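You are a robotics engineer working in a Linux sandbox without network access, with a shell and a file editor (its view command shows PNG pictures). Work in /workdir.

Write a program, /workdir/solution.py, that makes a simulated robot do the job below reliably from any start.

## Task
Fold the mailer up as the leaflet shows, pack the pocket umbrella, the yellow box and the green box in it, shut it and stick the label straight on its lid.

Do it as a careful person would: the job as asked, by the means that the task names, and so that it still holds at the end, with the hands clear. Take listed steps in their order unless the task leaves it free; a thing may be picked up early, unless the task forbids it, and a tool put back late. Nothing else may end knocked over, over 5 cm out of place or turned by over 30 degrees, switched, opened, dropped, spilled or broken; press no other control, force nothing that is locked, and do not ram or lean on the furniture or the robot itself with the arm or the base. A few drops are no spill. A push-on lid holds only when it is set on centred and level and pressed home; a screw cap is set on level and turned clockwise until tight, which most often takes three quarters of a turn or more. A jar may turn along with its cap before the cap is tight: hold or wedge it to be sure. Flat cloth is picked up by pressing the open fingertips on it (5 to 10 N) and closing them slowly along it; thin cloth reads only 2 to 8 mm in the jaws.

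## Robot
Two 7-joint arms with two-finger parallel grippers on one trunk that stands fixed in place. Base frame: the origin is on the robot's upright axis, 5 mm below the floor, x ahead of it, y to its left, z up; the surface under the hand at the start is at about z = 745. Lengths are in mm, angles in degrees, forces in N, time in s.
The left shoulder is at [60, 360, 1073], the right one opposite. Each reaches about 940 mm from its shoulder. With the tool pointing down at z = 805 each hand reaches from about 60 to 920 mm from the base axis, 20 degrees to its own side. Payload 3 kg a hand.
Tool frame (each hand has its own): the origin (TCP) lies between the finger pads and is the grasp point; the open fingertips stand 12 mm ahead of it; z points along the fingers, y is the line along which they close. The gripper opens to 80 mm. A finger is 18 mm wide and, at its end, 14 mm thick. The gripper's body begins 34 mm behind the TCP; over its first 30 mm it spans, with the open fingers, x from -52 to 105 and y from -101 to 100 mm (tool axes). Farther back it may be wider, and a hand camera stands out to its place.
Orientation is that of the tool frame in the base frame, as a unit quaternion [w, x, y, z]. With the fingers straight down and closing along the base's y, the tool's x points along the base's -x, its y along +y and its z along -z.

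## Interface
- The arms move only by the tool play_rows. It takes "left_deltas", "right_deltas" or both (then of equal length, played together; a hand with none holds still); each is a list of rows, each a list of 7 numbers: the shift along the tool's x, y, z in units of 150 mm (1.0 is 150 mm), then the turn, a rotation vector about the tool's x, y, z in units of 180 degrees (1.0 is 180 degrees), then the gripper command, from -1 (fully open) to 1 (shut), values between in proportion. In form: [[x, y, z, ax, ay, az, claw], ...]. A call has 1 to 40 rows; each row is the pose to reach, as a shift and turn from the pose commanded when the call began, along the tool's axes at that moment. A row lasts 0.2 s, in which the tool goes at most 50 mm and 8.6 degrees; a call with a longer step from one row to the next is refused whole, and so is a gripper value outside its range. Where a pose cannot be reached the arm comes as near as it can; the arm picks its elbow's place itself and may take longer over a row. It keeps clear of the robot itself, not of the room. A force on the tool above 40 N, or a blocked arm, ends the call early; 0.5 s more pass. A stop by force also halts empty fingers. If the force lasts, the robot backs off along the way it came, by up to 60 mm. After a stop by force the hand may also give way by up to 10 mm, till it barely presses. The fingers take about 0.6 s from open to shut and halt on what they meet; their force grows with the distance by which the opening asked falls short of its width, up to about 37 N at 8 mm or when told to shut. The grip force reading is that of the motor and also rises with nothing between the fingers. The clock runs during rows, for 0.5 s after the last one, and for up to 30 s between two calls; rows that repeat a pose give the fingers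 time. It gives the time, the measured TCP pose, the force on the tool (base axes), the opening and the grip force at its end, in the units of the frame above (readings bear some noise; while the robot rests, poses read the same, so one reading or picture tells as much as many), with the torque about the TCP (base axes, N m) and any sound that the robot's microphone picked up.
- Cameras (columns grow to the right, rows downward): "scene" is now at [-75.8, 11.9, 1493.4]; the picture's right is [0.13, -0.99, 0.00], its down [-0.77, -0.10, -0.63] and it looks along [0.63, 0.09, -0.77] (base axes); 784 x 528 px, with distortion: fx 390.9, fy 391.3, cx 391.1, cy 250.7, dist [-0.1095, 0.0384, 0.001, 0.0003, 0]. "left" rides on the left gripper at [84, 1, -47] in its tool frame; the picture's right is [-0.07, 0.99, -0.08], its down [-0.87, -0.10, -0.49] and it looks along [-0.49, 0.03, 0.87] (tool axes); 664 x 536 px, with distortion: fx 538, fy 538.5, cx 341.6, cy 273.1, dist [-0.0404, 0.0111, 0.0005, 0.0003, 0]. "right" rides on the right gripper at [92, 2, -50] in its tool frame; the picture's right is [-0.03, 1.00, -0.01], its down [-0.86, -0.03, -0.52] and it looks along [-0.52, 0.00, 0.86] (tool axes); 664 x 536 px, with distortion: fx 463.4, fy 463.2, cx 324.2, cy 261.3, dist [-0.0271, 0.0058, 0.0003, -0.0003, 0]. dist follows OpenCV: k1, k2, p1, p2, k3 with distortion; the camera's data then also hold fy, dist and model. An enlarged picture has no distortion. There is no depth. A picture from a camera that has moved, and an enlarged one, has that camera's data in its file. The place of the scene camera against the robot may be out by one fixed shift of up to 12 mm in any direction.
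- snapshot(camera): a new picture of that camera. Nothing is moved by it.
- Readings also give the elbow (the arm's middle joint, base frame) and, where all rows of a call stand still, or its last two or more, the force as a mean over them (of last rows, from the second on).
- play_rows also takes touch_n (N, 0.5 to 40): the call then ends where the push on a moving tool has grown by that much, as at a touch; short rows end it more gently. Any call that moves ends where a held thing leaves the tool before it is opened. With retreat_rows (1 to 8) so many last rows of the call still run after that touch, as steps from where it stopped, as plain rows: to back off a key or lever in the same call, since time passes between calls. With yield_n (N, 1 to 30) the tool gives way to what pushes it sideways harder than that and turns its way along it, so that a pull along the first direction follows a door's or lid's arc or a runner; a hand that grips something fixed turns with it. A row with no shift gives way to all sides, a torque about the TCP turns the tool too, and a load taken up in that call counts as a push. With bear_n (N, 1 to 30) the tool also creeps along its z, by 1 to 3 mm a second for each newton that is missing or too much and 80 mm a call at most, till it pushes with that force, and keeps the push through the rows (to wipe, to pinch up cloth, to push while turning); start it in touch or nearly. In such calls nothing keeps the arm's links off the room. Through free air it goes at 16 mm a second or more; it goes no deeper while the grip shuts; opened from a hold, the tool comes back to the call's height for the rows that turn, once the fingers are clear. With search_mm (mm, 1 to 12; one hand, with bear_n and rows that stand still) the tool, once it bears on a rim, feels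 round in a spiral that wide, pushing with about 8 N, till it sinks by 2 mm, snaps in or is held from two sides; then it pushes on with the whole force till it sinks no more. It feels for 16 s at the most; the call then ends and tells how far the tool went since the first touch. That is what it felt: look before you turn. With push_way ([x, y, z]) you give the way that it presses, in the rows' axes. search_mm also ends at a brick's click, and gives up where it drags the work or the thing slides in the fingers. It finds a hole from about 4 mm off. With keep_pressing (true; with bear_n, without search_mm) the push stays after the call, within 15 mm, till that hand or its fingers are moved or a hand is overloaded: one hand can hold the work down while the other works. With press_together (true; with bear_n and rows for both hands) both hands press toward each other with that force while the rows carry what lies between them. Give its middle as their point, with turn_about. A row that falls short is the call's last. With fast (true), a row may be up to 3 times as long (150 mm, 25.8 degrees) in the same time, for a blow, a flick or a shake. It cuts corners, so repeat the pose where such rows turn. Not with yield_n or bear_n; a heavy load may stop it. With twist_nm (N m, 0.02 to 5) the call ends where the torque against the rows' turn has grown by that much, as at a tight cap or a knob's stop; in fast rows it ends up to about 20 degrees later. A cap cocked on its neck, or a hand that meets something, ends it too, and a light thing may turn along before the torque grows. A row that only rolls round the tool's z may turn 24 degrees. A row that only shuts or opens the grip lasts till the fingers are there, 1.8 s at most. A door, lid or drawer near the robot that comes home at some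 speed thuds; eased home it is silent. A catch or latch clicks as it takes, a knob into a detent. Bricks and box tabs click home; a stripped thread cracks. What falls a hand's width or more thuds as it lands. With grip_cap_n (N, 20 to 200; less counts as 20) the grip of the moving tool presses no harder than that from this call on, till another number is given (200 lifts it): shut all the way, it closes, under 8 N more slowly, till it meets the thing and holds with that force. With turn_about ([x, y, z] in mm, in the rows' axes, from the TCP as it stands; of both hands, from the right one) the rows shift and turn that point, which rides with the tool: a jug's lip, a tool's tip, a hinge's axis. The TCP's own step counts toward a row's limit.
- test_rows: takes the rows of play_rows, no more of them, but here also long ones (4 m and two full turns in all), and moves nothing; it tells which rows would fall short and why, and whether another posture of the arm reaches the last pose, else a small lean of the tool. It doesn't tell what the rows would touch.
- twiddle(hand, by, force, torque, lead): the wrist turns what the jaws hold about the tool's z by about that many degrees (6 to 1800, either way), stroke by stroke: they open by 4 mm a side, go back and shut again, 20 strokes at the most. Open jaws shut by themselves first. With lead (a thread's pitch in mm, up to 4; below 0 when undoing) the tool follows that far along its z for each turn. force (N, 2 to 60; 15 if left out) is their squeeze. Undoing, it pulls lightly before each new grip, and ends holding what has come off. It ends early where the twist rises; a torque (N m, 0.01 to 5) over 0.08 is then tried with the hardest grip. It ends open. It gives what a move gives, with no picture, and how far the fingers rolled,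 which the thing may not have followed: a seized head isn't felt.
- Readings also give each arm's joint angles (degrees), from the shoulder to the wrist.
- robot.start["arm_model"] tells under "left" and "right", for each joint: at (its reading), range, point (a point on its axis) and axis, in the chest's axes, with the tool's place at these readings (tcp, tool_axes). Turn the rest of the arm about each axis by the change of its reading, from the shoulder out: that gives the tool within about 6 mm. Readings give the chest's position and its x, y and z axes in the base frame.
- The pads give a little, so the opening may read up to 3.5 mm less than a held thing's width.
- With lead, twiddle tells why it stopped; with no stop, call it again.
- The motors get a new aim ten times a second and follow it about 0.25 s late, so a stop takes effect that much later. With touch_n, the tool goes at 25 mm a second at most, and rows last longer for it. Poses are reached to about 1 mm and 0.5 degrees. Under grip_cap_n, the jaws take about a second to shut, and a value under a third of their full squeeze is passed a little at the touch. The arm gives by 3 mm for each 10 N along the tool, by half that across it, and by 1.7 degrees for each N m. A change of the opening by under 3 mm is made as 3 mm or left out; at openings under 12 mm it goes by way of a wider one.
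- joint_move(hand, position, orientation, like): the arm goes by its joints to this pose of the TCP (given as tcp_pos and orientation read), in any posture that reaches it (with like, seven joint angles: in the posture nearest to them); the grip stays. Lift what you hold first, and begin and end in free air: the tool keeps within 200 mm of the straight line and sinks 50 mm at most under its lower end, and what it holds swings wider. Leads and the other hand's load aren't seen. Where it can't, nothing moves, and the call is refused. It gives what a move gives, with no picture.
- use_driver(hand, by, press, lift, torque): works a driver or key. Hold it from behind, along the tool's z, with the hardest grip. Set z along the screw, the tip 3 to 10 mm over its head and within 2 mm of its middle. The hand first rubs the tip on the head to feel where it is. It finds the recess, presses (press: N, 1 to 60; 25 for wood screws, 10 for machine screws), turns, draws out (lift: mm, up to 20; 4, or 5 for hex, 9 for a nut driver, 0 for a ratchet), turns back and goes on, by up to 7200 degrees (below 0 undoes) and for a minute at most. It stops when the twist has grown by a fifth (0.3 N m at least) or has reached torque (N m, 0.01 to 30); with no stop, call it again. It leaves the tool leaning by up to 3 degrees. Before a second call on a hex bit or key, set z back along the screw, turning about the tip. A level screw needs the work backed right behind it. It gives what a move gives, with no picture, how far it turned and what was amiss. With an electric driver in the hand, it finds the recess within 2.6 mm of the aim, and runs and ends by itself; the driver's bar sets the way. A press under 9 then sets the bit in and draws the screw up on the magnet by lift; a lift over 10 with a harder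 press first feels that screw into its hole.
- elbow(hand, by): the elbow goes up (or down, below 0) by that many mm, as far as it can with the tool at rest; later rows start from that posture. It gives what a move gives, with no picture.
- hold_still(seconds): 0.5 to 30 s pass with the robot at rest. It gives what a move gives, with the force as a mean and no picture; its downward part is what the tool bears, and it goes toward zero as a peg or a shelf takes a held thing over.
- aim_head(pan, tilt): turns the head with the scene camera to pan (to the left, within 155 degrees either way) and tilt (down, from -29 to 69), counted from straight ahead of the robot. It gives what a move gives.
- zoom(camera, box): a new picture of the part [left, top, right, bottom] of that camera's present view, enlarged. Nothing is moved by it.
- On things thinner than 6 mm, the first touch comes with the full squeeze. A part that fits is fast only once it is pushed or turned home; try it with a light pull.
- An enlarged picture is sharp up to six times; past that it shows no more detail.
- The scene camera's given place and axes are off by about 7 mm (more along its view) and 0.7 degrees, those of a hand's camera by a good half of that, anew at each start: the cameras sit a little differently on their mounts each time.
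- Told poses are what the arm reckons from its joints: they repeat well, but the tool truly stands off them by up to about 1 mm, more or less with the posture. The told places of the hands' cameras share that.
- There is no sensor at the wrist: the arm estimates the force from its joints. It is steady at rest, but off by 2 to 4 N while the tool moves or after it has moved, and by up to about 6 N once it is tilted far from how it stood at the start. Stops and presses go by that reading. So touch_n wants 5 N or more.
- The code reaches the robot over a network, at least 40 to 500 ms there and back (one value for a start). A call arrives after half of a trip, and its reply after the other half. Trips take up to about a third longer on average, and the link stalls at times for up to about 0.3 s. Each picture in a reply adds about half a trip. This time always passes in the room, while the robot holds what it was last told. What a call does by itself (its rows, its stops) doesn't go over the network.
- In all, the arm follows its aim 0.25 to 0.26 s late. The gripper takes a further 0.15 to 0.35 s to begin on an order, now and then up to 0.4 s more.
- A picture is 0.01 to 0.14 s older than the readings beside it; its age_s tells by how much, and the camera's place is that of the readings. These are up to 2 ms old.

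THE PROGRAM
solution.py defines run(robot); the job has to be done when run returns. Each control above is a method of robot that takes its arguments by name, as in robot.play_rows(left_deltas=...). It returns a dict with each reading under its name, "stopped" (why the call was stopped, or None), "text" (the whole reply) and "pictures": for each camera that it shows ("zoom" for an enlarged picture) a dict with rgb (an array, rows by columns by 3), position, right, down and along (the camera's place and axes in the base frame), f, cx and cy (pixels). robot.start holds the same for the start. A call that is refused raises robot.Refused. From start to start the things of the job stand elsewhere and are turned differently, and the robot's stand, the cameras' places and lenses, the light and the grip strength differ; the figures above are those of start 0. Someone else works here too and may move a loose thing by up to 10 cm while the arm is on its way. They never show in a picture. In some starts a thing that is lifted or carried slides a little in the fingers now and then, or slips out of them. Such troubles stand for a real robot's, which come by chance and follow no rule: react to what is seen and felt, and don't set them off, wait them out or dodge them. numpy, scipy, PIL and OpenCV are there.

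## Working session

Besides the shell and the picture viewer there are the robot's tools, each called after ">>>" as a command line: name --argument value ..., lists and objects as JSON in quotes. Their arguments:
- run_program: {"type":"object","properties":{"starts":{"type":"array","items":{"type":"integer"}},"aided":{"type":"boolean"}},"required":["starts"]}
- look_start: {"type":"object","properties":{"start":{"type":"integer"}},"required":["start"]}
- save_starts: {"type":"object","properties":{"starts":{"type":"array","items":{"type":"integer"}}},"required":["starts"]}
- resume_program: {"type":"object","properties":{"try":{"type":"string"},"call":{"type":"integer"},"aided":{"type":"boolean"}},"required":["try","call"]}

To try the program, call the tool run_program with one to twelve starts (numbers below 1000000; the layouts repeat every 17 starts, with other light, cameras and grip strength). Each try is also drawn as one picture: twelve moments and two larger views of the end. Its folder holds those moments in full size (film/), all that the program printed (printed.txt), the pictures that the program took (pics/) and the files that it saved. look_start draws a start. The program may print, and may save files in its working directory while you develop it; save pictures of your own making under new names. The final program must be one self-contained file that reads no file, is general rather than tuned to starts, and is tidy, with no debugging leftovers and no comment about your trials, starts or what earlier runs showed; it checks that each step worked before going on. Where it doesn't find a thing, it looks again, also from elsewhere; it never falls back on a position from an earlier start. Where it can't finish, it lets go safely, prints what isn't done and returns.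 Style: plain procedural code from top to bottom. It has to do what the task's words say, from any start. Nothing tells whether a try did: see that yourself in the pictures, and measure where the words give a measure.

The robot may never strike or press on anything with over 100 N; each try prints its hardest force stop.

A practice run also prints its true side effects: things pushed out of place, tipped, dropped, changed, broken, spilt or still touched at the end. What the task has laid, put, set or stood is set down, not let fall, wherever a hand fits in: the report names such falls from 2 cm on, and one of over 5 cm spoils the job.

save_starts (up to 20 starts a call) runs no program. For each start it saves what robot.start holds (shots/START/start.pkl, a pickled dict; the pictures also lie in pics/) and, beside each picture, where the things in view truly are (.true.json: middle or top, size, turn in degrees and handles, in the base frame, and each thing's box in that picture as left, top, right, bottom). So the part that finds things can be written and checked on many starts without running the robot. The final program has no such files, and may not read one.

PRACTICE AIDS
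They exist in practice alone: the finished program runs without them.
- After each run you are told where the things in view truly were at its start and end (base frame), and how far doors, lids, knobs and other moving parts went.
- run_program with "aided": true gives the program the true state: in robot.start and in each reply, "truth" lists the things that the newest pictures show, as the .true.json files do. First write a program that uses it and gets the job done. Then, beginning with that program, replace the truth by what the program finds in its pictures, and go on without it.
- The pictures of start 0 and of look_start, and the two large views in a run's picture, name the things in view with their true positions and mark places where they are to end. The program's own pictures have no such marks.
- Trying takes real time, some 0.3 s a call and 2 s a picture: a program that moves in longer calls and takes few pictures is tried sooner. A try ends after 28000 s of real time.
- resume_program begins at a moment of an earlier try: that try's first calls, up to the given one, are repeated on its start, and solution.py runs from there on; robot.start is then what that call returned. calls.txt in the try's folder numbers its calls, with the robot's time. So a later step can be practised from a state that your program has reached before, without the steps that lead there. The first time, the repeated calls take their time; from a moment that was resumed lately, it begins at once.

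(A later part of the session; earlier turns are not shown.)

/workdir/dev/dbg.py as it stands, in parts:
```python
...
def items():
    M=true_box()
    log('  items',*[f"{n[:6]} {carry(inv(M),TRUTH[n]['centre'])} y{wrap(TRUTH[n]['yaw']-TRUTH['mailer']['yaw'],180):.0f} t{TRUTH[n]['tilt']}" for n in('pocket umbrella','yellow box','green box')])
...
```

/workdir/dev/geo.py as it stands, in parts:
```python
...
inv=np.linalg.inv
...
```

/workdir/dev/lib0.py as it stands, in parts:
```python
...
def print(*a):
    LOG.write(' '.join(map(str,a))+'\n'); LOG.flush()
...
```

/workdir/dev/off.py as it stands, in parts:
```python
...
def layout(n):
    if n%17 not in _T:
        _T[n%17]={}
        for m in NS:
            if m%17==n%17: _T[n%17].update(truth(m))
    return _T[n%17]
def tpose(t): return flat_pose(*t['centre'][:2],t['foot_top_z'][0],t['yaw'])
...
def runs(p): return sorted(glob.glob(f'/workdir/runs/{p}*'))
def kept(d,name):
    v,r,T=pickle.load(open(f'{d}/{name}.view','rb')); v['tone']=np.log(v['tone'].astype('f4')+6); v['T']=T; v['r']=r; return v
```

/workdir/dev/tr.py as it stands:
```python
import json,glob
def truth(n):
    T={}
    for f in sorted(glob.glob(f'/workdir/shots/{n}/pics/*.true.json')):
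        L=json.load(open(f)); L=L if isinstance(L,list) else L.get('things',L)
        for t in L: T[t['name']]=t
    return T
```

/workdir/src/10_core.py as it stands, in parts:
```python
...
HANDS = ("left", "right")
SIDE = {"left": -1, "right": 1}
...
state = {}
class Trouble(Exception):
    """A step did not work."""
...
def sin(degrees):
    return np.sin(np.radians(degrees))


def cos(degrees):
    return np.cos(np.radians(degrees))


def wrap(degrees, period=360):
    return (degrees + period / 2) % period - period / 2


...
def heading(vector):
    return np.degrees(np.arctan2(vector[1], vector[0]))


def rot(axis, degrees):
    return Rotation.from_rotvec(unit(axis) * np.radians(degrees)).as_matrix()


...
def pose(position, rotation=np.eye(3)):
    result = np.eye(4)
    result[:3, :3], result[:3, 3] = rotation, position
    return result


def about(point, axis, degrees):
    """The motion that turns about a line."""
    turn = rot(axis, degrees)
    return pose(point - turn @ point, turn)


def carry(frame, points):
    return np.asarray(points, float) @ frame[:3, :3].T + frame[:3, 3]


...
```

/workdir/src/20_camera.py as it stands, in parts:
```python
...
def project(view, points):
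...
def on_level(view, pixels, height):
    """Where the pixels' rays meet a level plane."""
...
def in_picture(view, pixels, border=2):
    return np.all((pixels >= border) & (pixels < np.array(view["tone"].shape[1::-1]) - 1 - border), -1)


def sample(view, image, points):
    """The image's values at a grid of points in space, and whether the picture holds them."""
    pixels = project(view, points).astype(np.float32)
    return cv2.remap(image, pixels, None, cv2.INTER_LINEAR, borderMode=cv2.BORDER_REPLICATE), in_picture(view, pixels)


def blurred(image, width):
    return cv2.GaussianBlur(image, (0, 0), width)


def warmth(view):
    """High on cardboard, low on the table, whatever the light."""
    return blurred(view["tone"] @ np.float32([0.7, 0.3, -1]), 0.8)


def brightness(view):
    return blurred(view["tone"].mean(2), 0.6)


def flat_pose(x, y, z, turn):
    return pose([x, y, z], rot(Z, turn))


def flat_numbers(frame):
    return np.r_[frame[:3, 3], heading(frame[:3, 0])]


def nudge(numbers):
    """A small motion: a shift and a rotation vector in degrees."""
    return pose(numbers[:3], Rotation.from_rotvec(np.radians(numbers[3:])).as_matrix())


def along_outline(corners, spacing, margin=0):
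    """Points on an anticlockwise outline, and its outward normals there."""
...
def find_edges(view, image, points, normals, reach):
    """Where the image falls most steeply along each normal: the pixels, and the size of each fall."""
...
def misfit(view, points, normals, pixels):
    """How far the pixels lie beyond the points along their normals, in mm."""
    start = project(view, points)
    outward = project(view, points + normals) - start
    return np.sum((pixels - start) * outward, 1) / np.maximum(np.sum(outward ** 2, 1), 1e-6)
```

View /workdir/pics/v.png

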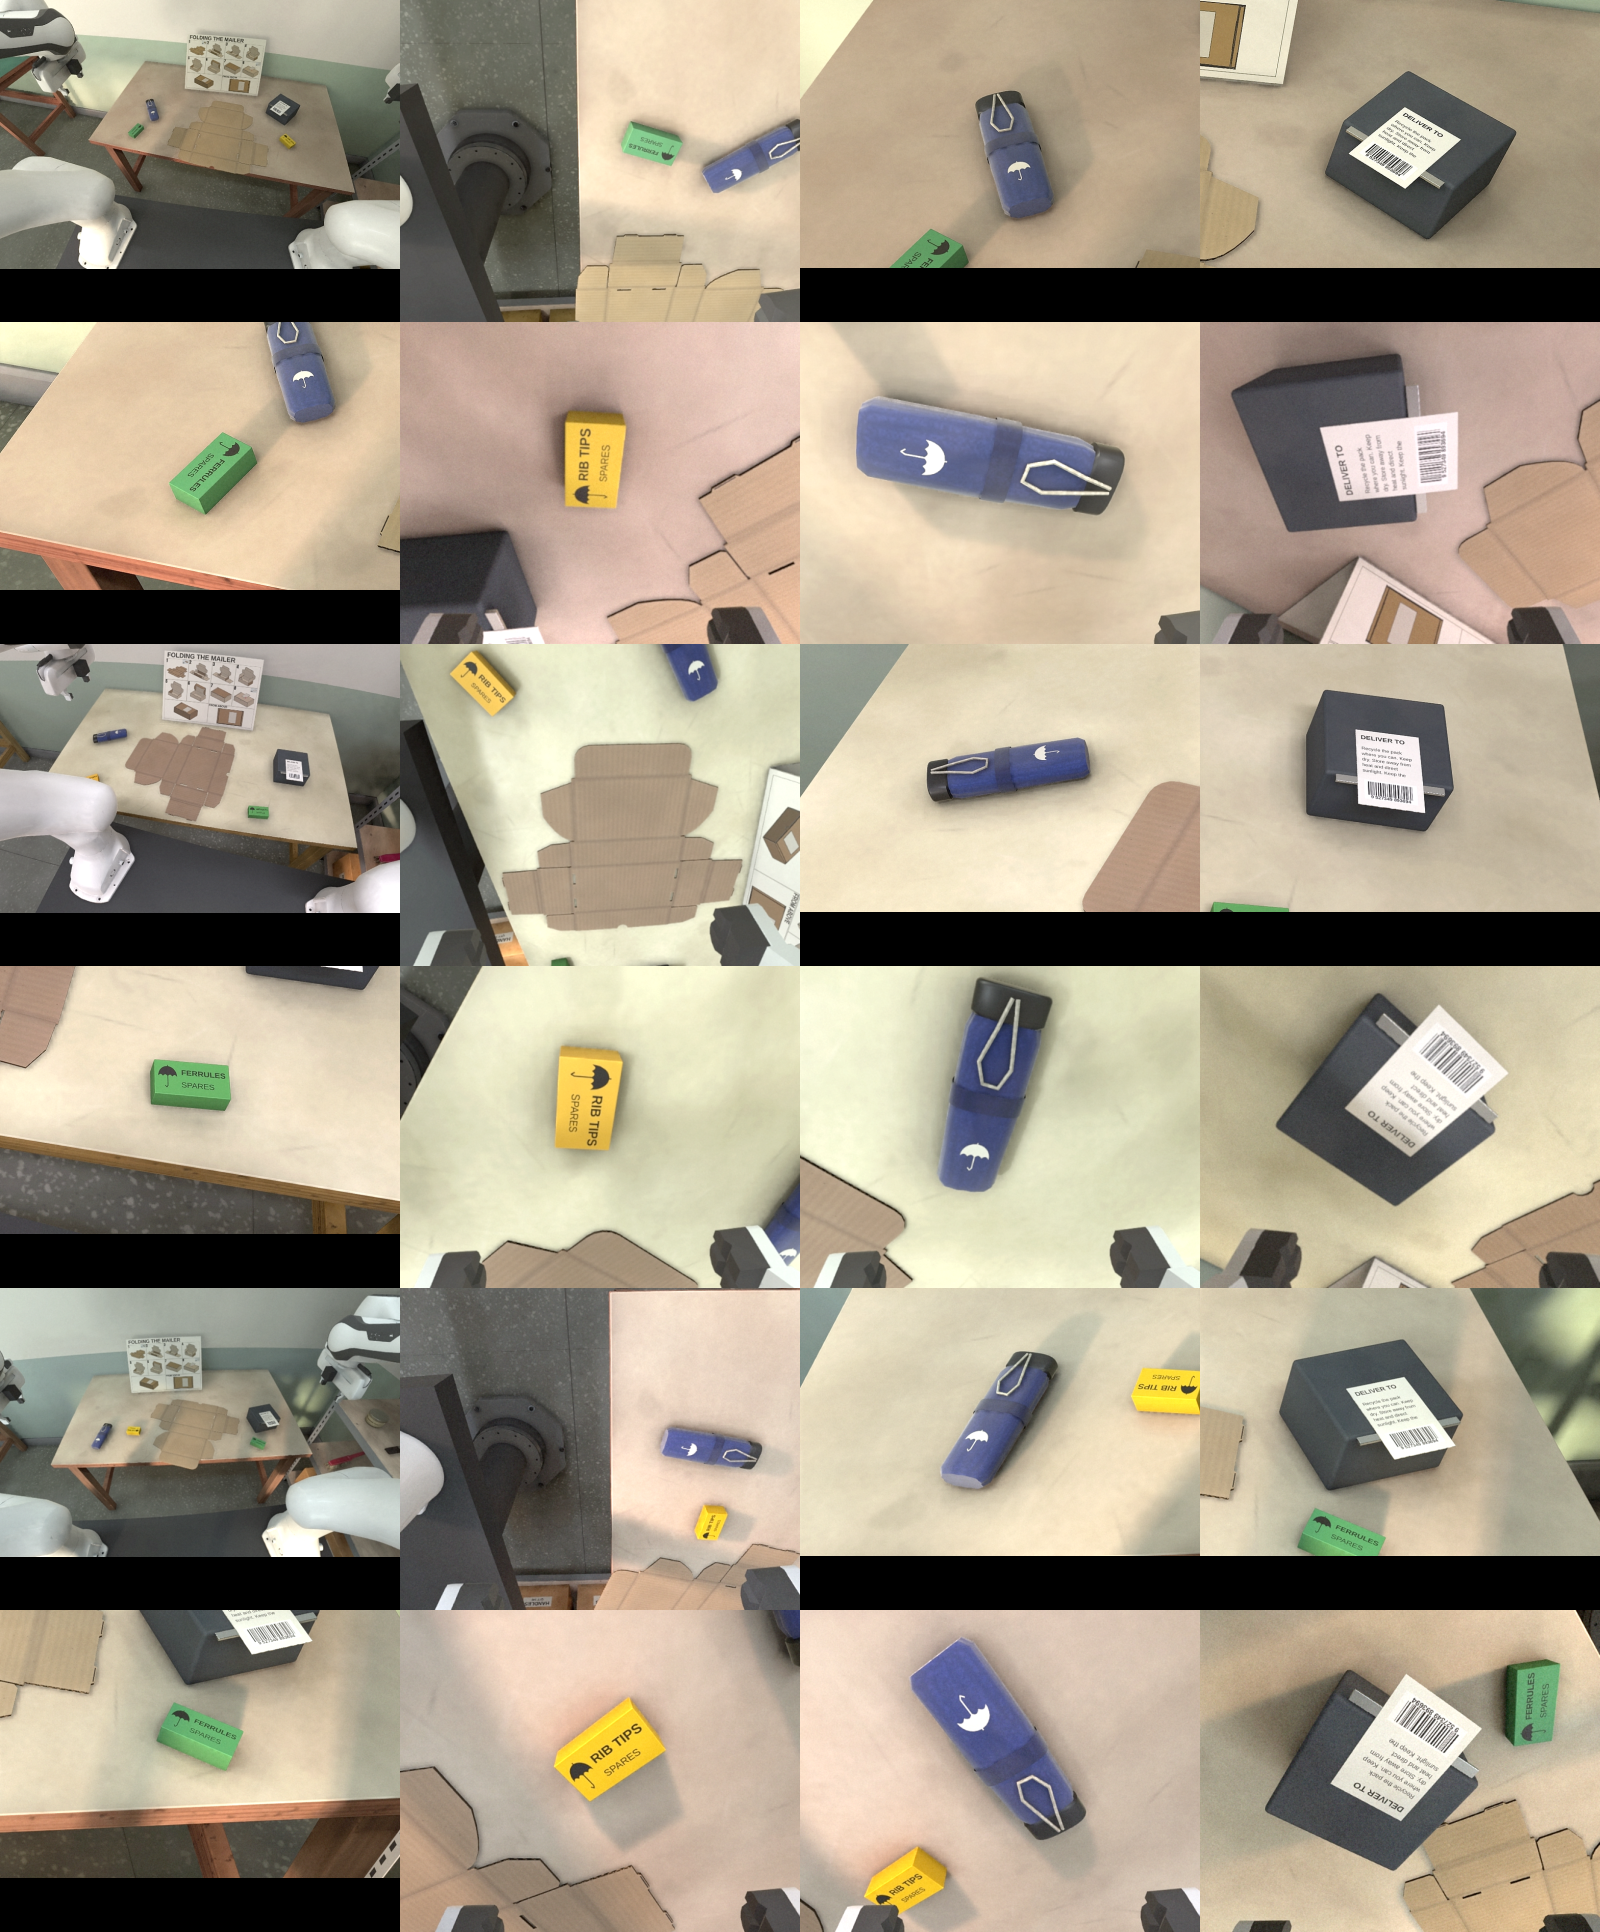

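```bash
cd /workdir; rm src/22_blank.py; cat > src/22_mailer.py <<'E'


# ---------------------------------------------------------------- seeing the mailer
# The mailer's frame: u to the right, v toward the lid, w up, from the table under the bottom panel's middle.

CARD, HALF_DEPTH, HALF_WIDTH, WALL, LID, WING_HINGE = 3.0, 61.6, 103.3, 58.0, 119.4, 91.7
BLANK_MIDDLE = np.array([0, 45, 0])


def rectangle(left, right, near, far):
    return np.array([(left, near), (right, near), (right, far), (left, far)], float)


def list_panels():
    """Each panel's parent, a point and the axis of its crease, and its outline in the flat blank."""
    flap = [(88.5, 239), (88.5, 270), (85.5, 281), (77.5, 289), (66.5, 291.5)]
    ear = [(100, 65), (159, 65), (159, 102), (134, 116), (100, 118)]
    wing = [(92, 123), (101, 123), (112, 128.5), (120, 136), (128, 146), (136, 159), (142, 172), (142, 216), (92, 234)]
    panels = {"bottom": ("table", (0, 0), X, rectangle(-HALF_WIDTH, HALF_WIDTH, -HALF_DEPTH, HALF_DEPTH)),
              "front wall": ("bottom", (0, -HALF_DEPTH), -X, rectangle(-101, 101, -120, -HALF_DEPTH)),
              "back wall": ("bottom", (0, HALF_DEPTH), X, rectangle(-101, 101, HALF_DEPTH, 119.6)),
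              "lid": ("back wall", (0, 119.6), X, rectangle(-93, 93, 119.6, 239)),
              "flap": ("lid", (0, 239), X, np.array(flap + [(-u, v) for u, v in flap[::-1]]))}
    for hand, side in SIDE.items():
        for name, parent, crease, outline in (
                ("front ear", "front wall", 100, [(u, -v) for u, v in ear[::-1]]), ("back ear", "back wall", 100, ear),
                ("wing", "lid", WING_HINGE, wing), ("outer wall", "bottom", HALF_WIDTH, rectangle(HALF_WIDTH, 163, -63.5, 63.5)),
                ("wall top", hand + " outer wall", 161.3, rectangle(161.3, 168, -59.5, 59.5)),
                ("inner wall", hand + " wall top", 168, [(168, -59.5), (226, -56.5), (226, 56.5), (168, 59.5)])):
            panels[f"{hand} {name}"] = parent, (side * crease, 0), -side * Y, (np.array(outline) * [side, 1])[::side]
    return panels


PANELS = list_panels()
RIMS = {name: along_outline(panel[3], 5, 1.5) for name, panel in PANELS.items()}


def panel_frames(frame, folds):
    """The frames of the panels' middle planes."""
    frames = {"table": frame @ pose(CARD / 2 * Z)}
    for name, (parent, crease, axis, _) in PANELS.items():
        frames[name] = frames[parent] @ about([*crease, 0], axis, folds[name]) if name in folds else frames[parent]
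    return frames


def rims(view, frames):
    """Points on all panels' edges, and the directions in which the camera sees past them."""
    points = np.vstack([carry(frames[name], rim[0]) for name, rim in RIMS.items()])
    normals = np.vstack([rim[1] @ frames[name][:3, :3].T for name, rim in RIMS.items()])
    faces = np.vstack([np.tile(frames[name][:3, 2], (len(rim[0]), 1)) for name, rim in RIMS.items()])
    outward = np.cross(np.cross(faces, normals), points - view["pose"][:3, 3])
    outward *= (np.copysign(1, np.sum(outward * normals, 1)) / norm(outward, axis=1))[:, None]
    return points + faces * np.copysign(CARD / 2, np.sum(outward * faces, 1))[:, None], outward


def on_silhouette(view, frames):
    covered = np.zeros(view["tone"].shape[:2], np.uint8)
    for name, (*_, outline) in PANELS.items():
        corners = project(view, carry(frames[name], np.c_[outline, np.zeros(len(outline))]))
        cv2.fillPoly(covered, [np.round(corners).astype(np.int32)], 1)
    points, outward = rims(view, frames)
    hidden, seen = sample(view, covered, points + outward * [[[4]], [[7]]])
    return seen.all(0) & ~hidden.any(0)


def mailer_edges(view, frames, reach):
    """Which rim points show against the background, at which pixels, and how many should."""
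    expected = np.flatnonzero(on_silhouette(view, frames))
    if len(expected) < 10:
        raise Trouble("the mailer is out of view")
    points, outward = rims(view, frames)
    pixels, falls = find_edges(view, warmth(view), points[expected], outward[expected], reach)
    return expected[falls > 0.04], pixels[falls > 0.04], len(expected)


def rim_misfit(view, frames, edges):
    points, outward = rims(view, frames)
    return misfit(view, points[edges[0]], outward[edges[0]], edges[1])


def fit_mailer(views, frame, freedom, folds={}, loose=(), reaches=(14, 8, 4, 3)):
    """Fits the mailer's pose, within a freedom in mm and degrees, and its loose folds.

    Also gives the share of the silhouette that then fits."""
    def unpack(numbers):
        return frame @ nudge(numbers[:6] * freedom), {**folds, **{name: folds.get(name, 0) + 20 * change
                                                                  for name, change in zip(loose, numbers[6:])}}

    def errors(numbers):
        frames = panel_frames(*unpack(numbers))
        return np.concatenate([rim_misfit(view, frames, found) for view, found in zip(views, edges)])

    numbers = np.zeros(6 + len(loose))
    for reach in reaches:
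        edges = [mailer_edges(view, panel_frames(*unpack(numbers)), reach) for view in views]
        numbers = least_squares(lambda trial: np.r_[errors(trial), trial], numbers, loss="cauchy", f_scale=reach / 4,
                                max_nfev=15).x
    return *unpack(numbers), np.sum(abs(errors(numbers)) < 1.5) / sum(found[2] for found in edges)


def from_above(view, image, frame, xs, ys):
    return sample(view, image, carry(frame, np.stack(np.broadcast_arrays(xs[:, None], ys, 0), -1)))


def search_blank(view, height):
    """The flat blank's rough pose: where its outline agrees best with the picture's edges."""
    xs, ys = np.arange(100, 1100, 4.0), np.arange(-700, 700, 4.0)
    image, seen = from_above(view, warmth(view), pose(height * Z), xs, ys)
    slope = np.stack(np.gradient(blurred(image, 1.2)), -1) * seen[..., None]
    slope /= np.hypot(norm(slope, axis=2), 0.02)[..., None]
    found = []
    for turn in range(0, 360, 4):
        shape = np.zeros((135, 135), np.float32)
        for *_, outline in PANELS.values():
            cells = (outline - BLANK_MIDDLE[:2]) @ rot(Z, turn)[:2, :2].T / 4 + 67
            cv2.fillPoly(shape, [np.round(cells[:, ::-1]).astype(np.int32)], 1)
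        _, score, _, (column, row) = cv2.minMaxLoc(cv2.matchTemplate(slope, np.stack(np.gradient(shape), -1), cv2.TM_CCORR))
        found.append((score, xs[row + 67], ys[column + 67], height, turn))
    return flat_pose(*max(found)[1:]) @ pose(-BLANK_MIDDLE)


def fit_cameras(views, frame, height_doubt):
    """Fits the cameras' mounts and the flat blank's pose to several views of it."""
    edges = [mailer_edges(view, panel_frames(fit_mailer([view], frame, [15, 15, 15, 1, 1, 3], reaches=(25, 14, 8, 4))[0], {}), 3)
             for view in views]
    doubt = {"scene": [10, 10, 14, 0.7, 0.7, 0.7], "left": [4, 4, 4, 0.4, 0.4, 0.4], "right": [4, 4, 4, 0.4, 0.4, 0.4]}

    def unpack(numbers):
        mounts = {camera: nudge(part * doubt[camera]) for camera, part in zip(doubt, numbers[4:].reshape(3, 6))}
        return frame @ flat_pose(*numbers[:4] * [30, 30, height_doubt, 3]), mounts

    def errors(numbers):
        blank, mounts = unpack(numbers)
        return np.concatenate([rim_misfit(dict(view, pose=view["told"] @ mounts[view["camera"]]), panel_frames(blank, {}), found)
                               for view, found in zip(views, edges)] + [numbers / 4] * 64)

    frame, state["mount"] = unpack(least_squares(errors, np.zeros(22), loss="soft_l1", max_nfev=30).x)
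    return frame
E
sed -i '/^HALF_DEPTH, HALF_WIDTH, WALL = /,+2d' src/50_fold.py; sed -i '/^LID, WING_HINGE = /,+2d' src/70_shut.py
cat > src/24_things.py <<'E'


# ---------------------------------------------------------------- seeing the table and what stands on it

ITEMS = ("pocket umbrella", "yellow box", "green box")
SIZES = {"pocket umbrella": (147, 49, 26), "yellow box": (62, 36, 22), "green box": (70, 37, 24), "label feeder": (120, 108, 74)}
LABEL = rectangle(-30, 30, -45, 45)


def find_table(view, near):
    """The table's frame (the middle of its front edge, x inward) and half its length."""
    def falls(turn):
        image, seen = from_above(view, view["tone"][..., 2].copy(), flat_pose(*near, turn), xs, ys)
        return [np.clip(slope, -0.3, 0.3) * seen for slope in np.gradient(blurred(image, 0.7))]

    xs, ys = np.arange(-450, 300, 2.0), np.arange(-900, 900, 2.0)
    turn = max(np.arange(-20, 20, 0.5), key=lambda turn: falls(turn)[0][:, 200:700].sum(1).max())
    inward, leftward = falls(turn)
    front = inward[:, 200:700].sum(1).argmax()
    ends = np.mean(np.clip(blurred(leftward, 1.5), -0.03, 0.03)[front + 5:front + 220], 0)
    left, right = ys[np.argmin(ends * (ys > 430))], ys[np.argmax(ends * (ys < -430))]
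    return flat_pose(*near, turn) @ pose([xs[front], (left + right) / 2, 0]), (left - right) / 2


def region(view, frame, outline):
    """The part of a picture that shows a level outline."""
    mask = np.zeros(view["tone"].shape[:2], np.uint8)
    return cv2.fillPoly(mask, [np.round(project(view, carry(frame, along_outline(outline, 10)[0]))).astype(np.int32)], 1) > 0


def table_top(view):
    return region(view, state["table"], rectangle(4, 590, 4 - state["half length"], state["half length"] - 4))


def table_tint(view):
    """The colour that the bare table has in this camera."""
    tones = view["tone"][table_top(view)]
    tint = np.median(tones[tones[:, 2] > np.percentile(tones[:, 2], 40)], 0)
    return tint - tint.mean()


def blob_of(view, name):
    """The outline, in pixels, of the patch that has this thing's colour, or None."""
    top = table_top(view)
    red, green, blue = np.moveaxis(blurred(view["tone"], 0.8) - state["tint"][view["camera"]], 2, 0)
    dark = green < np.percentile(green[top], 70) - 0.8
    if name == "yellow box":
        core = patch = (red + green) / 2 - blue > 0.8
    elif name == "green box":
        core = patch = (green - red > 0.3) & (green - blue > 0)
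    elif name == "pocket umbrella":
        core = blue - green > 0.45
        patch = core | (dark & (blue - green > -0.05))
    else:
        core = patch = dark & (abs(blue - green - 0.2) < 0.25)
    count, labels = cv2.connectedComponents(cv2.morphologyEx((patch & top).astype(np.uint8), cv2.MORPH_OPEN, np.ones((3, 3))))
    votes = np.bincount(labels[core], minlength=count + 1)[1:]
    if votes.max() < 20:
        return None
    hull = cv2.convexHull(cv2.findNonZero((labels == votes.argmax() + 1).astype(np.uint8)))[:, 0].astype(float)
    return hull if in_picture(view, hull).all() else None


def solid(name, size):
    """Points whose convex hull is the thing."""
    section = [(-1, -1), (-1, 1), (1, -1), (1, 1)]
    if name == "pocket umbrella":
        section = [(y * across, z * high) for y, z in section for across, high in ((1, 0.3), (0.8, 0.8), (0.3, 1))]
    return np.array([(x, y, z + 1) for x in (-1, 1) for y, z in section]) * size / 2


def fit_thing(views, name):
    """A thing's pose on the table and its size, from the views that show it whole, or None."""
    sights = [(view, hull) for view in views for hull in [blob_of(view, name)] if hull is not None]
    if not sights:
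        return None
    size, height = np.array(SIZES[name]), state["table"][2, 3]
    ways = np.array([cos(np.arange(0, 360, 7.5)), sin(np.arange(0, 360, 7.5))])

    def errors(numbers):
        points = carry(flat_pose(*numbers[:2], height, numbers[2]), solid(name, numbers[3:]))
        return np.concatenate([((project(view, points) @ ways).max(0) - (hull @ ways).max(0) - 0.7)
                               * norm(points[0] - view["pose"][:3, 3]) / view["focal"][0] for view, hull in sights]
                              + [15 * (numbers[3:] / size - 1)])

    middle = on_level(sights[0][0], sights[0][1].mean(0), height + size[2] / 2)[0]
    best = min((least_squares(errors, np.r_[middle[:2], turn, size], loss="soft_l1") for turn in range(0, 180, 30)),
               key=lambda fit: fit.cost)
    state["debug"] = np.std(best.fun), best.x[3:] / size
    if np.std(best.fun) > 3.5 or max(abs(best.x[3:] / size - 1)) > 0.3:
        return None
    return flat_pose(*best.x[:2], height, best.x[2]), best.x[3:]


def fit_label(views, frame, freedom):
    """Fits the label's pose to its edges against what it lies on. Also gives the share of them that fit."""
    def errors(numbers):
        trial = frame @ flat_pose(*numbers * freedom)
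        return np.concatenate([misfit(view, carry(trial, points), normals @ trial[:3, :3].T, pixels)[falls > 0.15]
                               for view, (pixels, falls) in zip(views, edges)])

    points, normals = along_outline(LABEL, 3, 2)
    images = [cv2.morphologyEx(blurred(view["tone"][..., 2], 0.6), cv2.MORPH_CLOSE, np.ones((7, 7))) for view in views]
    numbers = np.zeros(4)
    for reach in (12, 6, 3):
        trial = frame @ flat_pose(*numbers * freedom)
        edges = [find_edges(view, image, carry(trial, points), normals @ trial[:3, :3].T, reach) for view, image in zip(views, images)]
        numbers = least_squares(lambda trial: np.r_[errors(trial), trial], numbers, loss="cauchy", f_scale=reach / 4).x
    return frame @ flat_pose(*numbers * freedom), np.sum(abs(errors(numbers)) < 1) / (len(points) * len(views))


def label_on_feeder(views, feeder):
    """The label's pose: its free end, toward -y, stands out over the feeder's front."""
    tops = [feeder[0] @ flat_pose(0, 0, feeder[1][2], turn) for turn in range(0, 360, 90)]
    top = max(tops, key=lambda top: from_above(views[0], brightness(views[0]), top, np.arange(-20, 21), np.arange(-45, -10))[0].mean())
    return fit_label(views, top @ pose(-43 * Y), [10, 10, 3, 5])
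E
cd dev; cat > t18.py <<'E'
exec(open('off.py').read())
def fix(v): return dict(v,pose=v['told']@state['mount'][v['camera']])
def err(f,t,p=180): return 'none'+str(state.get('debug')) if f is None else f"{(f[0]-tpose(t))[:2,3]} {wrap(heading(f[0][:3,0])-t['yaw'],p):.1f} {f[1]-t['size']} {state['debug'][0]:.1f}"
for d in runs('083'):
    V=[kept(d,n) for n in ['cal_scene']+[f'cal_{h}{k}' for h in HANDS for k in range(3)]]; T=V[-1]['T']; M=tpose(T['mailer']); t0=time.time()
    B,_,s=fit_mailer(V[:1],search_blank(kept(d,'scene'),745),[20,20,20,0,0,5])
    B=fit_cameras(V,B,15); e0=flat_numbers(B)-flat_numbers(M); B[2,3]=M[2,3]; B=fit_cameras(V,B,0)
    sc=fix(kept(d,'scene')); state['table'],state['half length']=find_table(sc,carry(B,BLANK_MIDDLE))
    print(d[-8:],round(s,2),e0,flat_numbers(B)-flat_numbers(M),round(time.time()-t0),'table',flat_numbers(state['table']),state['half length']); pickle.dump(state['mount'],open(d+'/mount.pkl','wb'))
    state['tint']={'scene':table_tint(sc),**{h:table_tint(fix(kept(d,'rest_'+h))) for h in HANDS}}
    for n in SIZES:
        z,nr=fix(kept(d,'zoom_'+n[:5])),fix(kept(d,'near_'+n[:5]))
        print('  ',n[:6],*[err(fit_thing(W,n),T[n],90 if 'feed' in n else 180)+' |' for W in([sc],[z],[z,nr])])
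    f=fit_thing([z,nr],n)
    if f:
        for W in([z],[z,nr]): L,s=label_on_feeder(W,f); print('   label',L[:3,3]-T['label']['centre'],round(wrap(heading(L[:3,0])-T['label']['yaw']),1),round(s,2),end='')
        print()
E
python3 t18.py
```

```text
3_start0 0.76 [ 0.9 -0.2  3.8  0.2] [ 0.9 -0.2  0.   0.2] 7 table [356.6 164.5 745.   -5.5] 738.0
   pocket none(np.float64(4.13710792528197), array([ 0.2, -0.8,  1. ])) | none(np.float64(1.1003333999103124), array([0.5, 0.8, 1. ])) | none(np.float64(11.882270939230477), array([1. , 0.7, 0.5])) |
   yellow [ 3.2 -3.2] -0.8 [-2.5 -4.7 -6.4] 1.3 | [ 1.2 -2.8] -0.4 [-1.  -0.5 -1.3] 0.3 | [-0.9 -1. ] -0.3 [-3.3 -2.5  3.8] 1.0 |
   green  [7.2 3.9] 0.2 [-0.4 -1.8 -4.9] 1.0 | [4.5 1.1] -0.8 [-0.2 -1.2 -0.7] 0.2 | [ 1.6 -0. ] -0.6 [-1.  -1.6  1.8] 1.0 |
   label  [ 5.3 -5.5] -0.8 [-12.8  -0.2  -4.5] 1.0 | none(np.float64(8.406812799629298), array([1. , 1.1, 0.8])) | none(np.float64(6.950464633833038), array([0.9, 1.1, 1. ])) |
_start11 0.91 [ 1.6  0.4 -3.7  0.3] [1.6 0.4 0.  0.3] 6 table [226.6 150.7 741.    5.5] 603.0
   pocket [0.1 3. ] -0.5 [-1.3 -6.1 -4.4] 1.2 | [-1.7 -0.2] -0.5 [-1.5 -6.8 -0.5] 0.8 | [-0.1  0.9] -0.2 [-1.3 -6.4 -2.6] 1.1 |
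   yellow none(np.float64(3.8339720598867726), array([-0.5,  0.2,  0.9])) | none(np.float64(3.6281859365709526), array([0.8, 0.3, 1. ])) | none(np.float64(11.253149697575246), array([0.7, 1.3, 0.8])) |
   green  [ 3.6 -1.3] 1.7 [-0.6 -1.  -3.2] 0.6 | [ 1.8 -1.5] 0.8 [-0.3  0.  -0.5] 0.2 | [ 0.1 -0.8] 1.0 [-1.3 -2.   4.1] 0.6 |
   label  [ 9.6 -1.2] 0.4 [ -1.9 -11.8  -3. ] 0.6 | [ 9.2 -1.7] 0.4 [ -1.1 -10.7  -2.1] 0.4 | [ 5.9 -0.8] 0.5 [-15.4   0.    1.3] 1.5 |
   label [-8.4  1.7 13.8] 0.2 1.0   label [-0.4 -1.3  4.2] 0.3 0.9
3_start4 0.9 [ 0.7  0.3 -0.2  0.1] [0.7 0.3 0.  0.1] 6 table [318.9  89.9 742.   -0.5] 606.0
   pocket none(np.float64(1.5313333198538515), array([0.9, 1.1, 1. ])) | none(np.float64(3.9425214649590585), array([0.2, 1.4, 1. ])) | none(np.float64(21.651492038454776), array([1. , 0.7, 0.7])) |
   yellow [-0.9 -0.1] 1.8 [-13.4  -8.    1.6] 1.2 | [-2.5 -1.6] 0.2 [-3.8 -1.4  2.1] 0.2 | [-1.8 -0.9] -0.1 [-2.8 -2.6  3.6] 1.0 |
   green  none(np.float64(1.3425259120036408), array([1. , 1. , 0.6])) | [0.7 3.1] -0.5 [-0.4 -0.5 -0.2] 0.2 | [-0.3  1.5] -1.0 [-2.2 -1.5  3.6] 0.8 |
   label  none(np.float64(2.1875779200167322), array([1. , 0.1, 0.7])) | none(np.float64(2.445981097292046), array([1., 0., 1.])) | none(np.float64(2.445981097292046), array([1., 0., 1.])) |
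_start44 0.86 [ 0.4 -0.1 -2.1  0.7] [ 0.4 -0.1  0.   0.7] 6 table [269.2  82.5 747.   -5.5] 603.0
   pocket [ 0.5 -0.4] 0.7 [-5.8 -8.6 -2. ] 1.5 | [-0.1  0.9] -0.3 [-3.4 -6.3 -1.9] 1.4 | [-0.2 -0. ] -0.1 [-3.1 -7.8  1.2] 1.6 |
   yellow none(np.float64(1.56000872751758), array([1. , 0.8, 1. ])) | none(np.float64(2.4763322675590467), array([0.9, 0.2, 0.2])) | none(np.float64(5.832978783178278), array([0.9, 0.5, 0.1])) |
   green  [ 2.1 -4.3] 2.3 [-4.5 -2.8 -0.3] 0.7 | [ 1.2 -4.1] 0.5 [-1.3 -0.3 -0.2] 0.2 | [-1.2 -2.2] 0.8 [-3.5 -1.9  5.9] 0.9 |
   label  [ 7.4 -5.2] 0.9 [-13.1   0.1  -2.2] 1.0 | [ 6.9 -5.9] 0.5 [ -1.2 -10.3  -2.2] 0.6 | [ 3.4 -3.8] 0.4 [-16.9  -0.8   2.8] 1.2 |
   label [-7.3  3.6 15.1] 0.2 1.0   label [-0.5 -1.8  4.2] 0.3 0.9
_start46 0.7 [ 0.1 -0.6  2.1  0.5] [ 0.1 -0.7  0.   0.5] 6 table [392.1  -1.5 749.   -2. ] 601.0
   pocket none(np.float64(1.5725867702623917), array([0.9, 0.7, 1. ])) | [-1.3 -4.9] -2.1 [-10.  -12.5   3.2] 1.7 | [ 2.2 -2. ] 0.5 [-4.2 -8.6 -3. ] 2.3 |
   yellow [3.7 3. ] -0.1 [-1.7 -3.9 -4.1] 0.9 | [1.2 1.3] -0.2 [-0.4 -1.  -0.5] 0.2 | [-0.6  0.5] -0.5 [-1.2 -2.1  2.1] 0.5 |
   green  [ 1.8 -2.4] 2.5 [-3.5 -6.7  0.9] 1.4 | [-0.1 -2.9] -0.1 [ 0.  -2.4  1.2] 0.4 | [-1.2 -1.9] 0.1 [-1.4 -2.1  3.6] 0.7 |
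   label  [ 5.8 -1.7] -0.1 [ -3.1 -10.9  -1.8] 0.9 | [ 5.2 -2.8] 0.2 [ -2.2 -10.6  -2.2] 0.4 | [ 3.2 -1.5] 0.1 [-14.8  -0.9   0.7] 2.1 |
   label [-9.6  3.7 12.3] -0.0 1.0   label [-1.9 -1.1  3.9] 0.1 0.9
_start64 0.84 [-0.4 -1.   1.   0.1] [-0.4 -1.   0.   0.1] 6 table [480.4 -22.  738.    0. ] 602.0
   pocket none(np.float64(2.884218779229972), array([0.9, 0.6, 0.7])) | [-4.4 -1.5] 1.7 [ -2.3 -12.3  -0.2] 1.7 | [0.7 0.5] 0.4 [  2.9 -11.9  -6.5] 2.3 |
   yellow none(np.float64(1.1861452512644266), array([0.8, 0.7, 0.9])) | [ 1.5 -2. ] -0.0 [-0.9 -2.9 -0.1] 0.4 | [ 1.3 -1.9] -1.7 [-2.  -3.9 -0. ] 2.6 |
   green  [ 2.8 -0. ] -0.3 [-2.4 -2.8 -1.5] 1.0 | [ 0.3 -0.6] 0.1 [-0.2 -1.  -0.5] 0.2 | [ 0.4 -0.6] -0.2 [-0.1 -0.1 -0.7] 0.3 |
   label  [ 7.3 -1.2] -0.5 [-12.7  -1.1  -4.9] 1.2 | none(np.float64(7.675458917377456), array([0.8, 1.2, 0.5])) | none(np.float64(15.846046690014395), array([0.9, 1.1, 0.8])) |
```

```bash
cd /workdir/dev; cat > t20.py <<'E'
exec(open('off.py').read())
D={}
for n in range(17):
    T=layout(n); M=tpose(T['mailer'])
    for k,t in T.items():
        if 'pivot' in t: D.setdefault(k.replace('left ','').replace('right ',''),[]).append(abs(np.r_[carry(inv(M),t['pivot'])[:2],carry(inv(M),t['centre'])[:2]]))
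for k,v in D.items(): print(k,len(v),np.mean(v,0))
A=np.load('avg.npy')[...,1]; from scipy.signal import find_peaks
p=gaussian_filter1d(A[:,1040:1260].mean(1),4); print(305-find_peaks(-p,prominence=.04)[0]/4)
p=gaussian_filter1d(A[1160:1280].mean(0),4); print(find_peaks(-p,prominence=.04)[0]/4-240)
E
python3 t20.py
```

```text
mailer back ear 32 [ 99.9  91.3 127.2  89.3]
mailer lid wing 26 [ 92.  177.9 113.5 180.9]
mailer inner wall 29 [168.    0.9 196.6   1. ]
mailer wall top 30 [161.3   0.9 164.9   0.9]
mailer outer wall 29 [103.3   0.7 132.5   0.7]
mailer back wall 11 [ 0.3 61.7  0.5 90.8]
mailer front ear 25 [100.   91.2 127.2  89.1]
mailer lid 13 [  0.4 119.5   0.8 179.5]
mailer tuck flap 9 [  1.  239.2   1.  264.8]
mailer front wall 8 [ 0.3 61.6  0.4 90. ]
[ 292.8  239.5  120.    62.2  -61.5 -120.5]
[-169.5 -104.   104.   169.5]
```

```bash
cd /workdir; python3 - <<'E'
s=open('src/22_mailer.py').read()
s=s.replace("[(88.5, 239), (88.5, 270), (85.5, 281), (77.5, 289), (66.5, 291.5)]","[(87.5, 239), (87.5, 269.5), (84.5, 280.5), (76.5, 288), (66, 290.7)]")
s=s.replace("[(100, 65), (159, 65), (159, 102), (134, 116), (100, 118)]","[(100, 65), (157.3, 65), (157.3, 101.5), (133, 115.5), (100, 117.5)]")
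s=s.replace("[(92, 123), (101, 123), (112, 128.5), (120, 136), (128, 146), (136, 159), (142, 172), (142, 216), (92, 234)]","[(92, 123), (100, 123), (111, 128.5), (119, 136), (126.5, 146), (134.5, 159), (140.5, 172), (140.5, 215), (92, 233)]")
s=s.replace("(226, -56.5), (226, 56.5)","(224, -56.3), (224, 56.3)").replace("HALF_WIDTH, 163, -63.5, 63.5","HALF_WIDTH, 161.5, -63.3, 63.3").replace("-101, 101, -120,","-100, 100, -119.8,").replace("-101, 101,","-100, 100,")
open('src/22_mailer.py','w').write(s)
E
cd dev; python3 t18.py | grep -E "start|green|label \["; cat > t19.py <<'E'
exec(open('off.py').read())
def fix(v): return dict(v,pose=v['told']@state['mount'][v['camera']])
np.set_printoptions(precision=2)
for d in runs('083'):
    state['mount']=pickle.load(open(d+'/mount.pkl','rb')); sc=fix(kept(d,'scene')); T=kept(d,'cal_right2')['T']
    state['table'],state['half length']=find_table(sc,carry(tpose(T['mailer']),BLANK_MIDDLE))
    state['tint']={'scene':table_tint(sc),**{h:table_tint(fix(kept(d,'rest_'+h))) for h in HANDS}}
    for pre in('zoom_','near_'):
        o=[]
        for n in list(SIZES)+['mailer']:
            v=fix(kept(d,pre+n[:5] if n!='mailer' else 'cal_scene' if pre=='zoom_' else 'cal_left1')); m=np.zeros(v['tone'].shape[:2],'u1'); cv2.fillConvexPoly(m,cv2.convexHull(project(v,carry(tpose(T[n]),solid(n,np.array(T[n]['size'])*.85))).astype('i4')),1)
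            t=blurred(v['tone'],.8)-state['tint'][v['camera']]; ref=np.percentile(t[...,1][table_top(v)],70); r,g,b=t[m>0].T
            o.append(np.array([np.median(r-g),np.median(b-g),np.median(g)-ref]))
        print(d[-7:],pre,*o,round(np.exp(ref)))
E
python3 t19.py
```

```text
3_start0 0.83 [ 0.9 -0.4  6.1  0.1] [ 0.9 -0.4  0.   0.1] 7 table [357.9 164.5 745.   -6. ] 731.0
   green  [ 7.  -0.4] -0.3 [-1.1 -2.5 -4.5] 1.0 | [ 4.5 -3. ] -0.7 [-0.9 -1.5 -0.8] 0.2 | [ 3.8 -1.9] -0.9 [ 0.6 -0.1 -3.7] 1.2 |
_start11 0.92 [ 1.4  0.6 -1.6  0.3] [1.4 0.6 0.  0.3] 6 table [228.4 151.2 741.    5.5] 601.0
   green  [ 5.3 -0.6] 1.7 [-0.8 -1.1 -3.3] 0.6 | [ 3.5 -0.8] 0.9 [-0.5 -0.  -0.6] 0.2 | [ 1.  -0.2] 1.1 [-1.6 -1.6  2.9] 1.0 |
   label [-2.5  1.5  7.7] 0.3 1.0   label [ 1.5 -0.3  2.2] 0.4 0.7
3_start4 0.91 [0.7 0.1 2.3 0.2] [0.7 0.1 0.  0.2] 7 table [319.   89.7 742.   -0.5] 602.0
   green  none(np.float64(1.3648769965014924), array([1. , 1. , 0.6])) | [ 0.5 -0.1] -0.4 [-1.1 -0.8 -0.5] 0.3 | [0.7 0. ] -0.5 [-1.1 -0.1 -0.9] 0.3 |
_start44 0.87 [ 0.4 -0.2  0.4  0.7] [ 0.4 -0.2  0.   0.7] 6 table [271.4  84.2 747.   -5.5] 599.0
   green  [ 2.2 -1.1] 2.4 [-5.4 -3.1 -0.3] 0.7 | [ 1.4 -0.9] 0.6 [-2.2 -0.6 -0.2] 0.2 | [ 0.4 -0.5] 0.5 [-1.7 -1.   0.5] 0.6 |
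   label [-3.9  3.9  8.1] 0.3 1.0   label [ 1.1 -0.2  0.1] 0.4 0.9
_start46 0.8 [-0.3 -0.6  4.6  0.5] [-0.3 -0.6  0.   0.5] 7 table [391.7  -2.4 749.   -2. ] 596.0
   green  [2.3 0.6] 2.4 [-4.  -7.1  0.8] 1.4 | [0.4 0. ] -0.2 [-0.5 -2.8  1.1] 0.4 | [ 0.2 -0.1] -0.1 [-0.7 -1.   0.1] 0.5 |
   label [-7.1  5.1  9. ] -0.2 1.0   label [-0.6  0.3  0.9] 0.0 0.86
_start64 0.85 [-0.8 -1.1  3.2  0.2] [-0.8 -1.1  0.   0.2] 6 table [480.  -19.1 738.    0. ] 599.0
   green  [ 3.3 -1.1] -0.5 [-2.5 -2.8 -1.7] 1.1 | [ 0.8 -1.6] 0.0 [-0.3 -1.  -0.7] 0.2 | [ 0.6 -1.4] -0.1 [-0.2 -0.3 -1.4] 0.4 |
_start0 zoom_ [-0.15  0.42 -0.75] [ 0.04 -1.14  0.07] [-0.63 -0.33 -0.14] [-0.15  0.16 -0.82] [ 0.06 -0.14 -0.07] 99
_start0 near_ [-0.17  0.52 -0.79] [ 0.07 -0.93  0.1 ] [-0.6  -0.24 -0.12] [-0.14  0.15 -0.83] [ 0.03 -0.11 -0.03] 104
start11 zoom_ [-0.14  0.57 -1.17] [-0.04  0.17  0.03] [-0.61 -0.44 -0.35] [-0.06  0.19 -0.99] [ 0.15 -0.01 -0.48] 102
start11 near_ [-0.1   0.56 -1.24] [ 0.23 -0.83 -0.17] [-0.65 -0.39 -0.34] [-0.04  0.19 -0.6 ] [ 0.14 -0.03 -0.42] 103
_start4 zoom_ [-0.16  0.32 -0.61] [ 0.03 -1.08  0.31] [-0.57 -0.22 -0.16] [-0.15  0.14 -0.69] [ 0.06 -0.14 -0.13] 100
_start4 near_ [-0.23  0.54 -0.63] [ 0.04 -1.01  0.17] [-0.67 -0.23 -0.  ] [-0.13  0.13 -0.77] [ 0.09 -0.14 -0.03] 97
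start44 zoom_ [-0.12  0.55 -0.97] [ 0.14 -0.73 -0.15] [-0.51 -0.3  -0.33] [-0.09  0.2  -0.99] [ 0.13 -0.19 -0.4 ] 108
start44 near_ [-0.16  0.65 -1.06] [ 0.11 -0.75 -0.05] [-0.53 -0.27 -0.33] [-0.1   0.24 -0.94] [ 0.12 -0.22 -0.34] 110
start46 zoom_ [-0.13  0.49 -0.93] [ 0.11 -1.43  0.07] [-0.64 -0.39 -0.14] [-0.1   0.12 -0.94] [ 0.07 -0.11 -0.15] 102
start46 near_ [-0.18  0.6  -0.88] [ 0.12 -1.53  0.12] [-0.72 -0.21 -0.18] [-0.14  0.22 -0.83] [ 0.1  -0.1  -0.12] 106
start64 zoom_ [-0.09  0.48 -0.75] [ 0.26 -1.01 -0.04] [-0.56 -0.38 -0.3 ] [-0.05  0.19 -0.75] [ 0.12 -0.12 -0.11] 107
start64 near_ [-0.21  0.56 -0.86] [ 0.23 -0.71  0.12] [-0.6  -0.46 -0.15] [-0.06  0.13 -0.42] [ 0.13 -0.09 -0.14] 87
```

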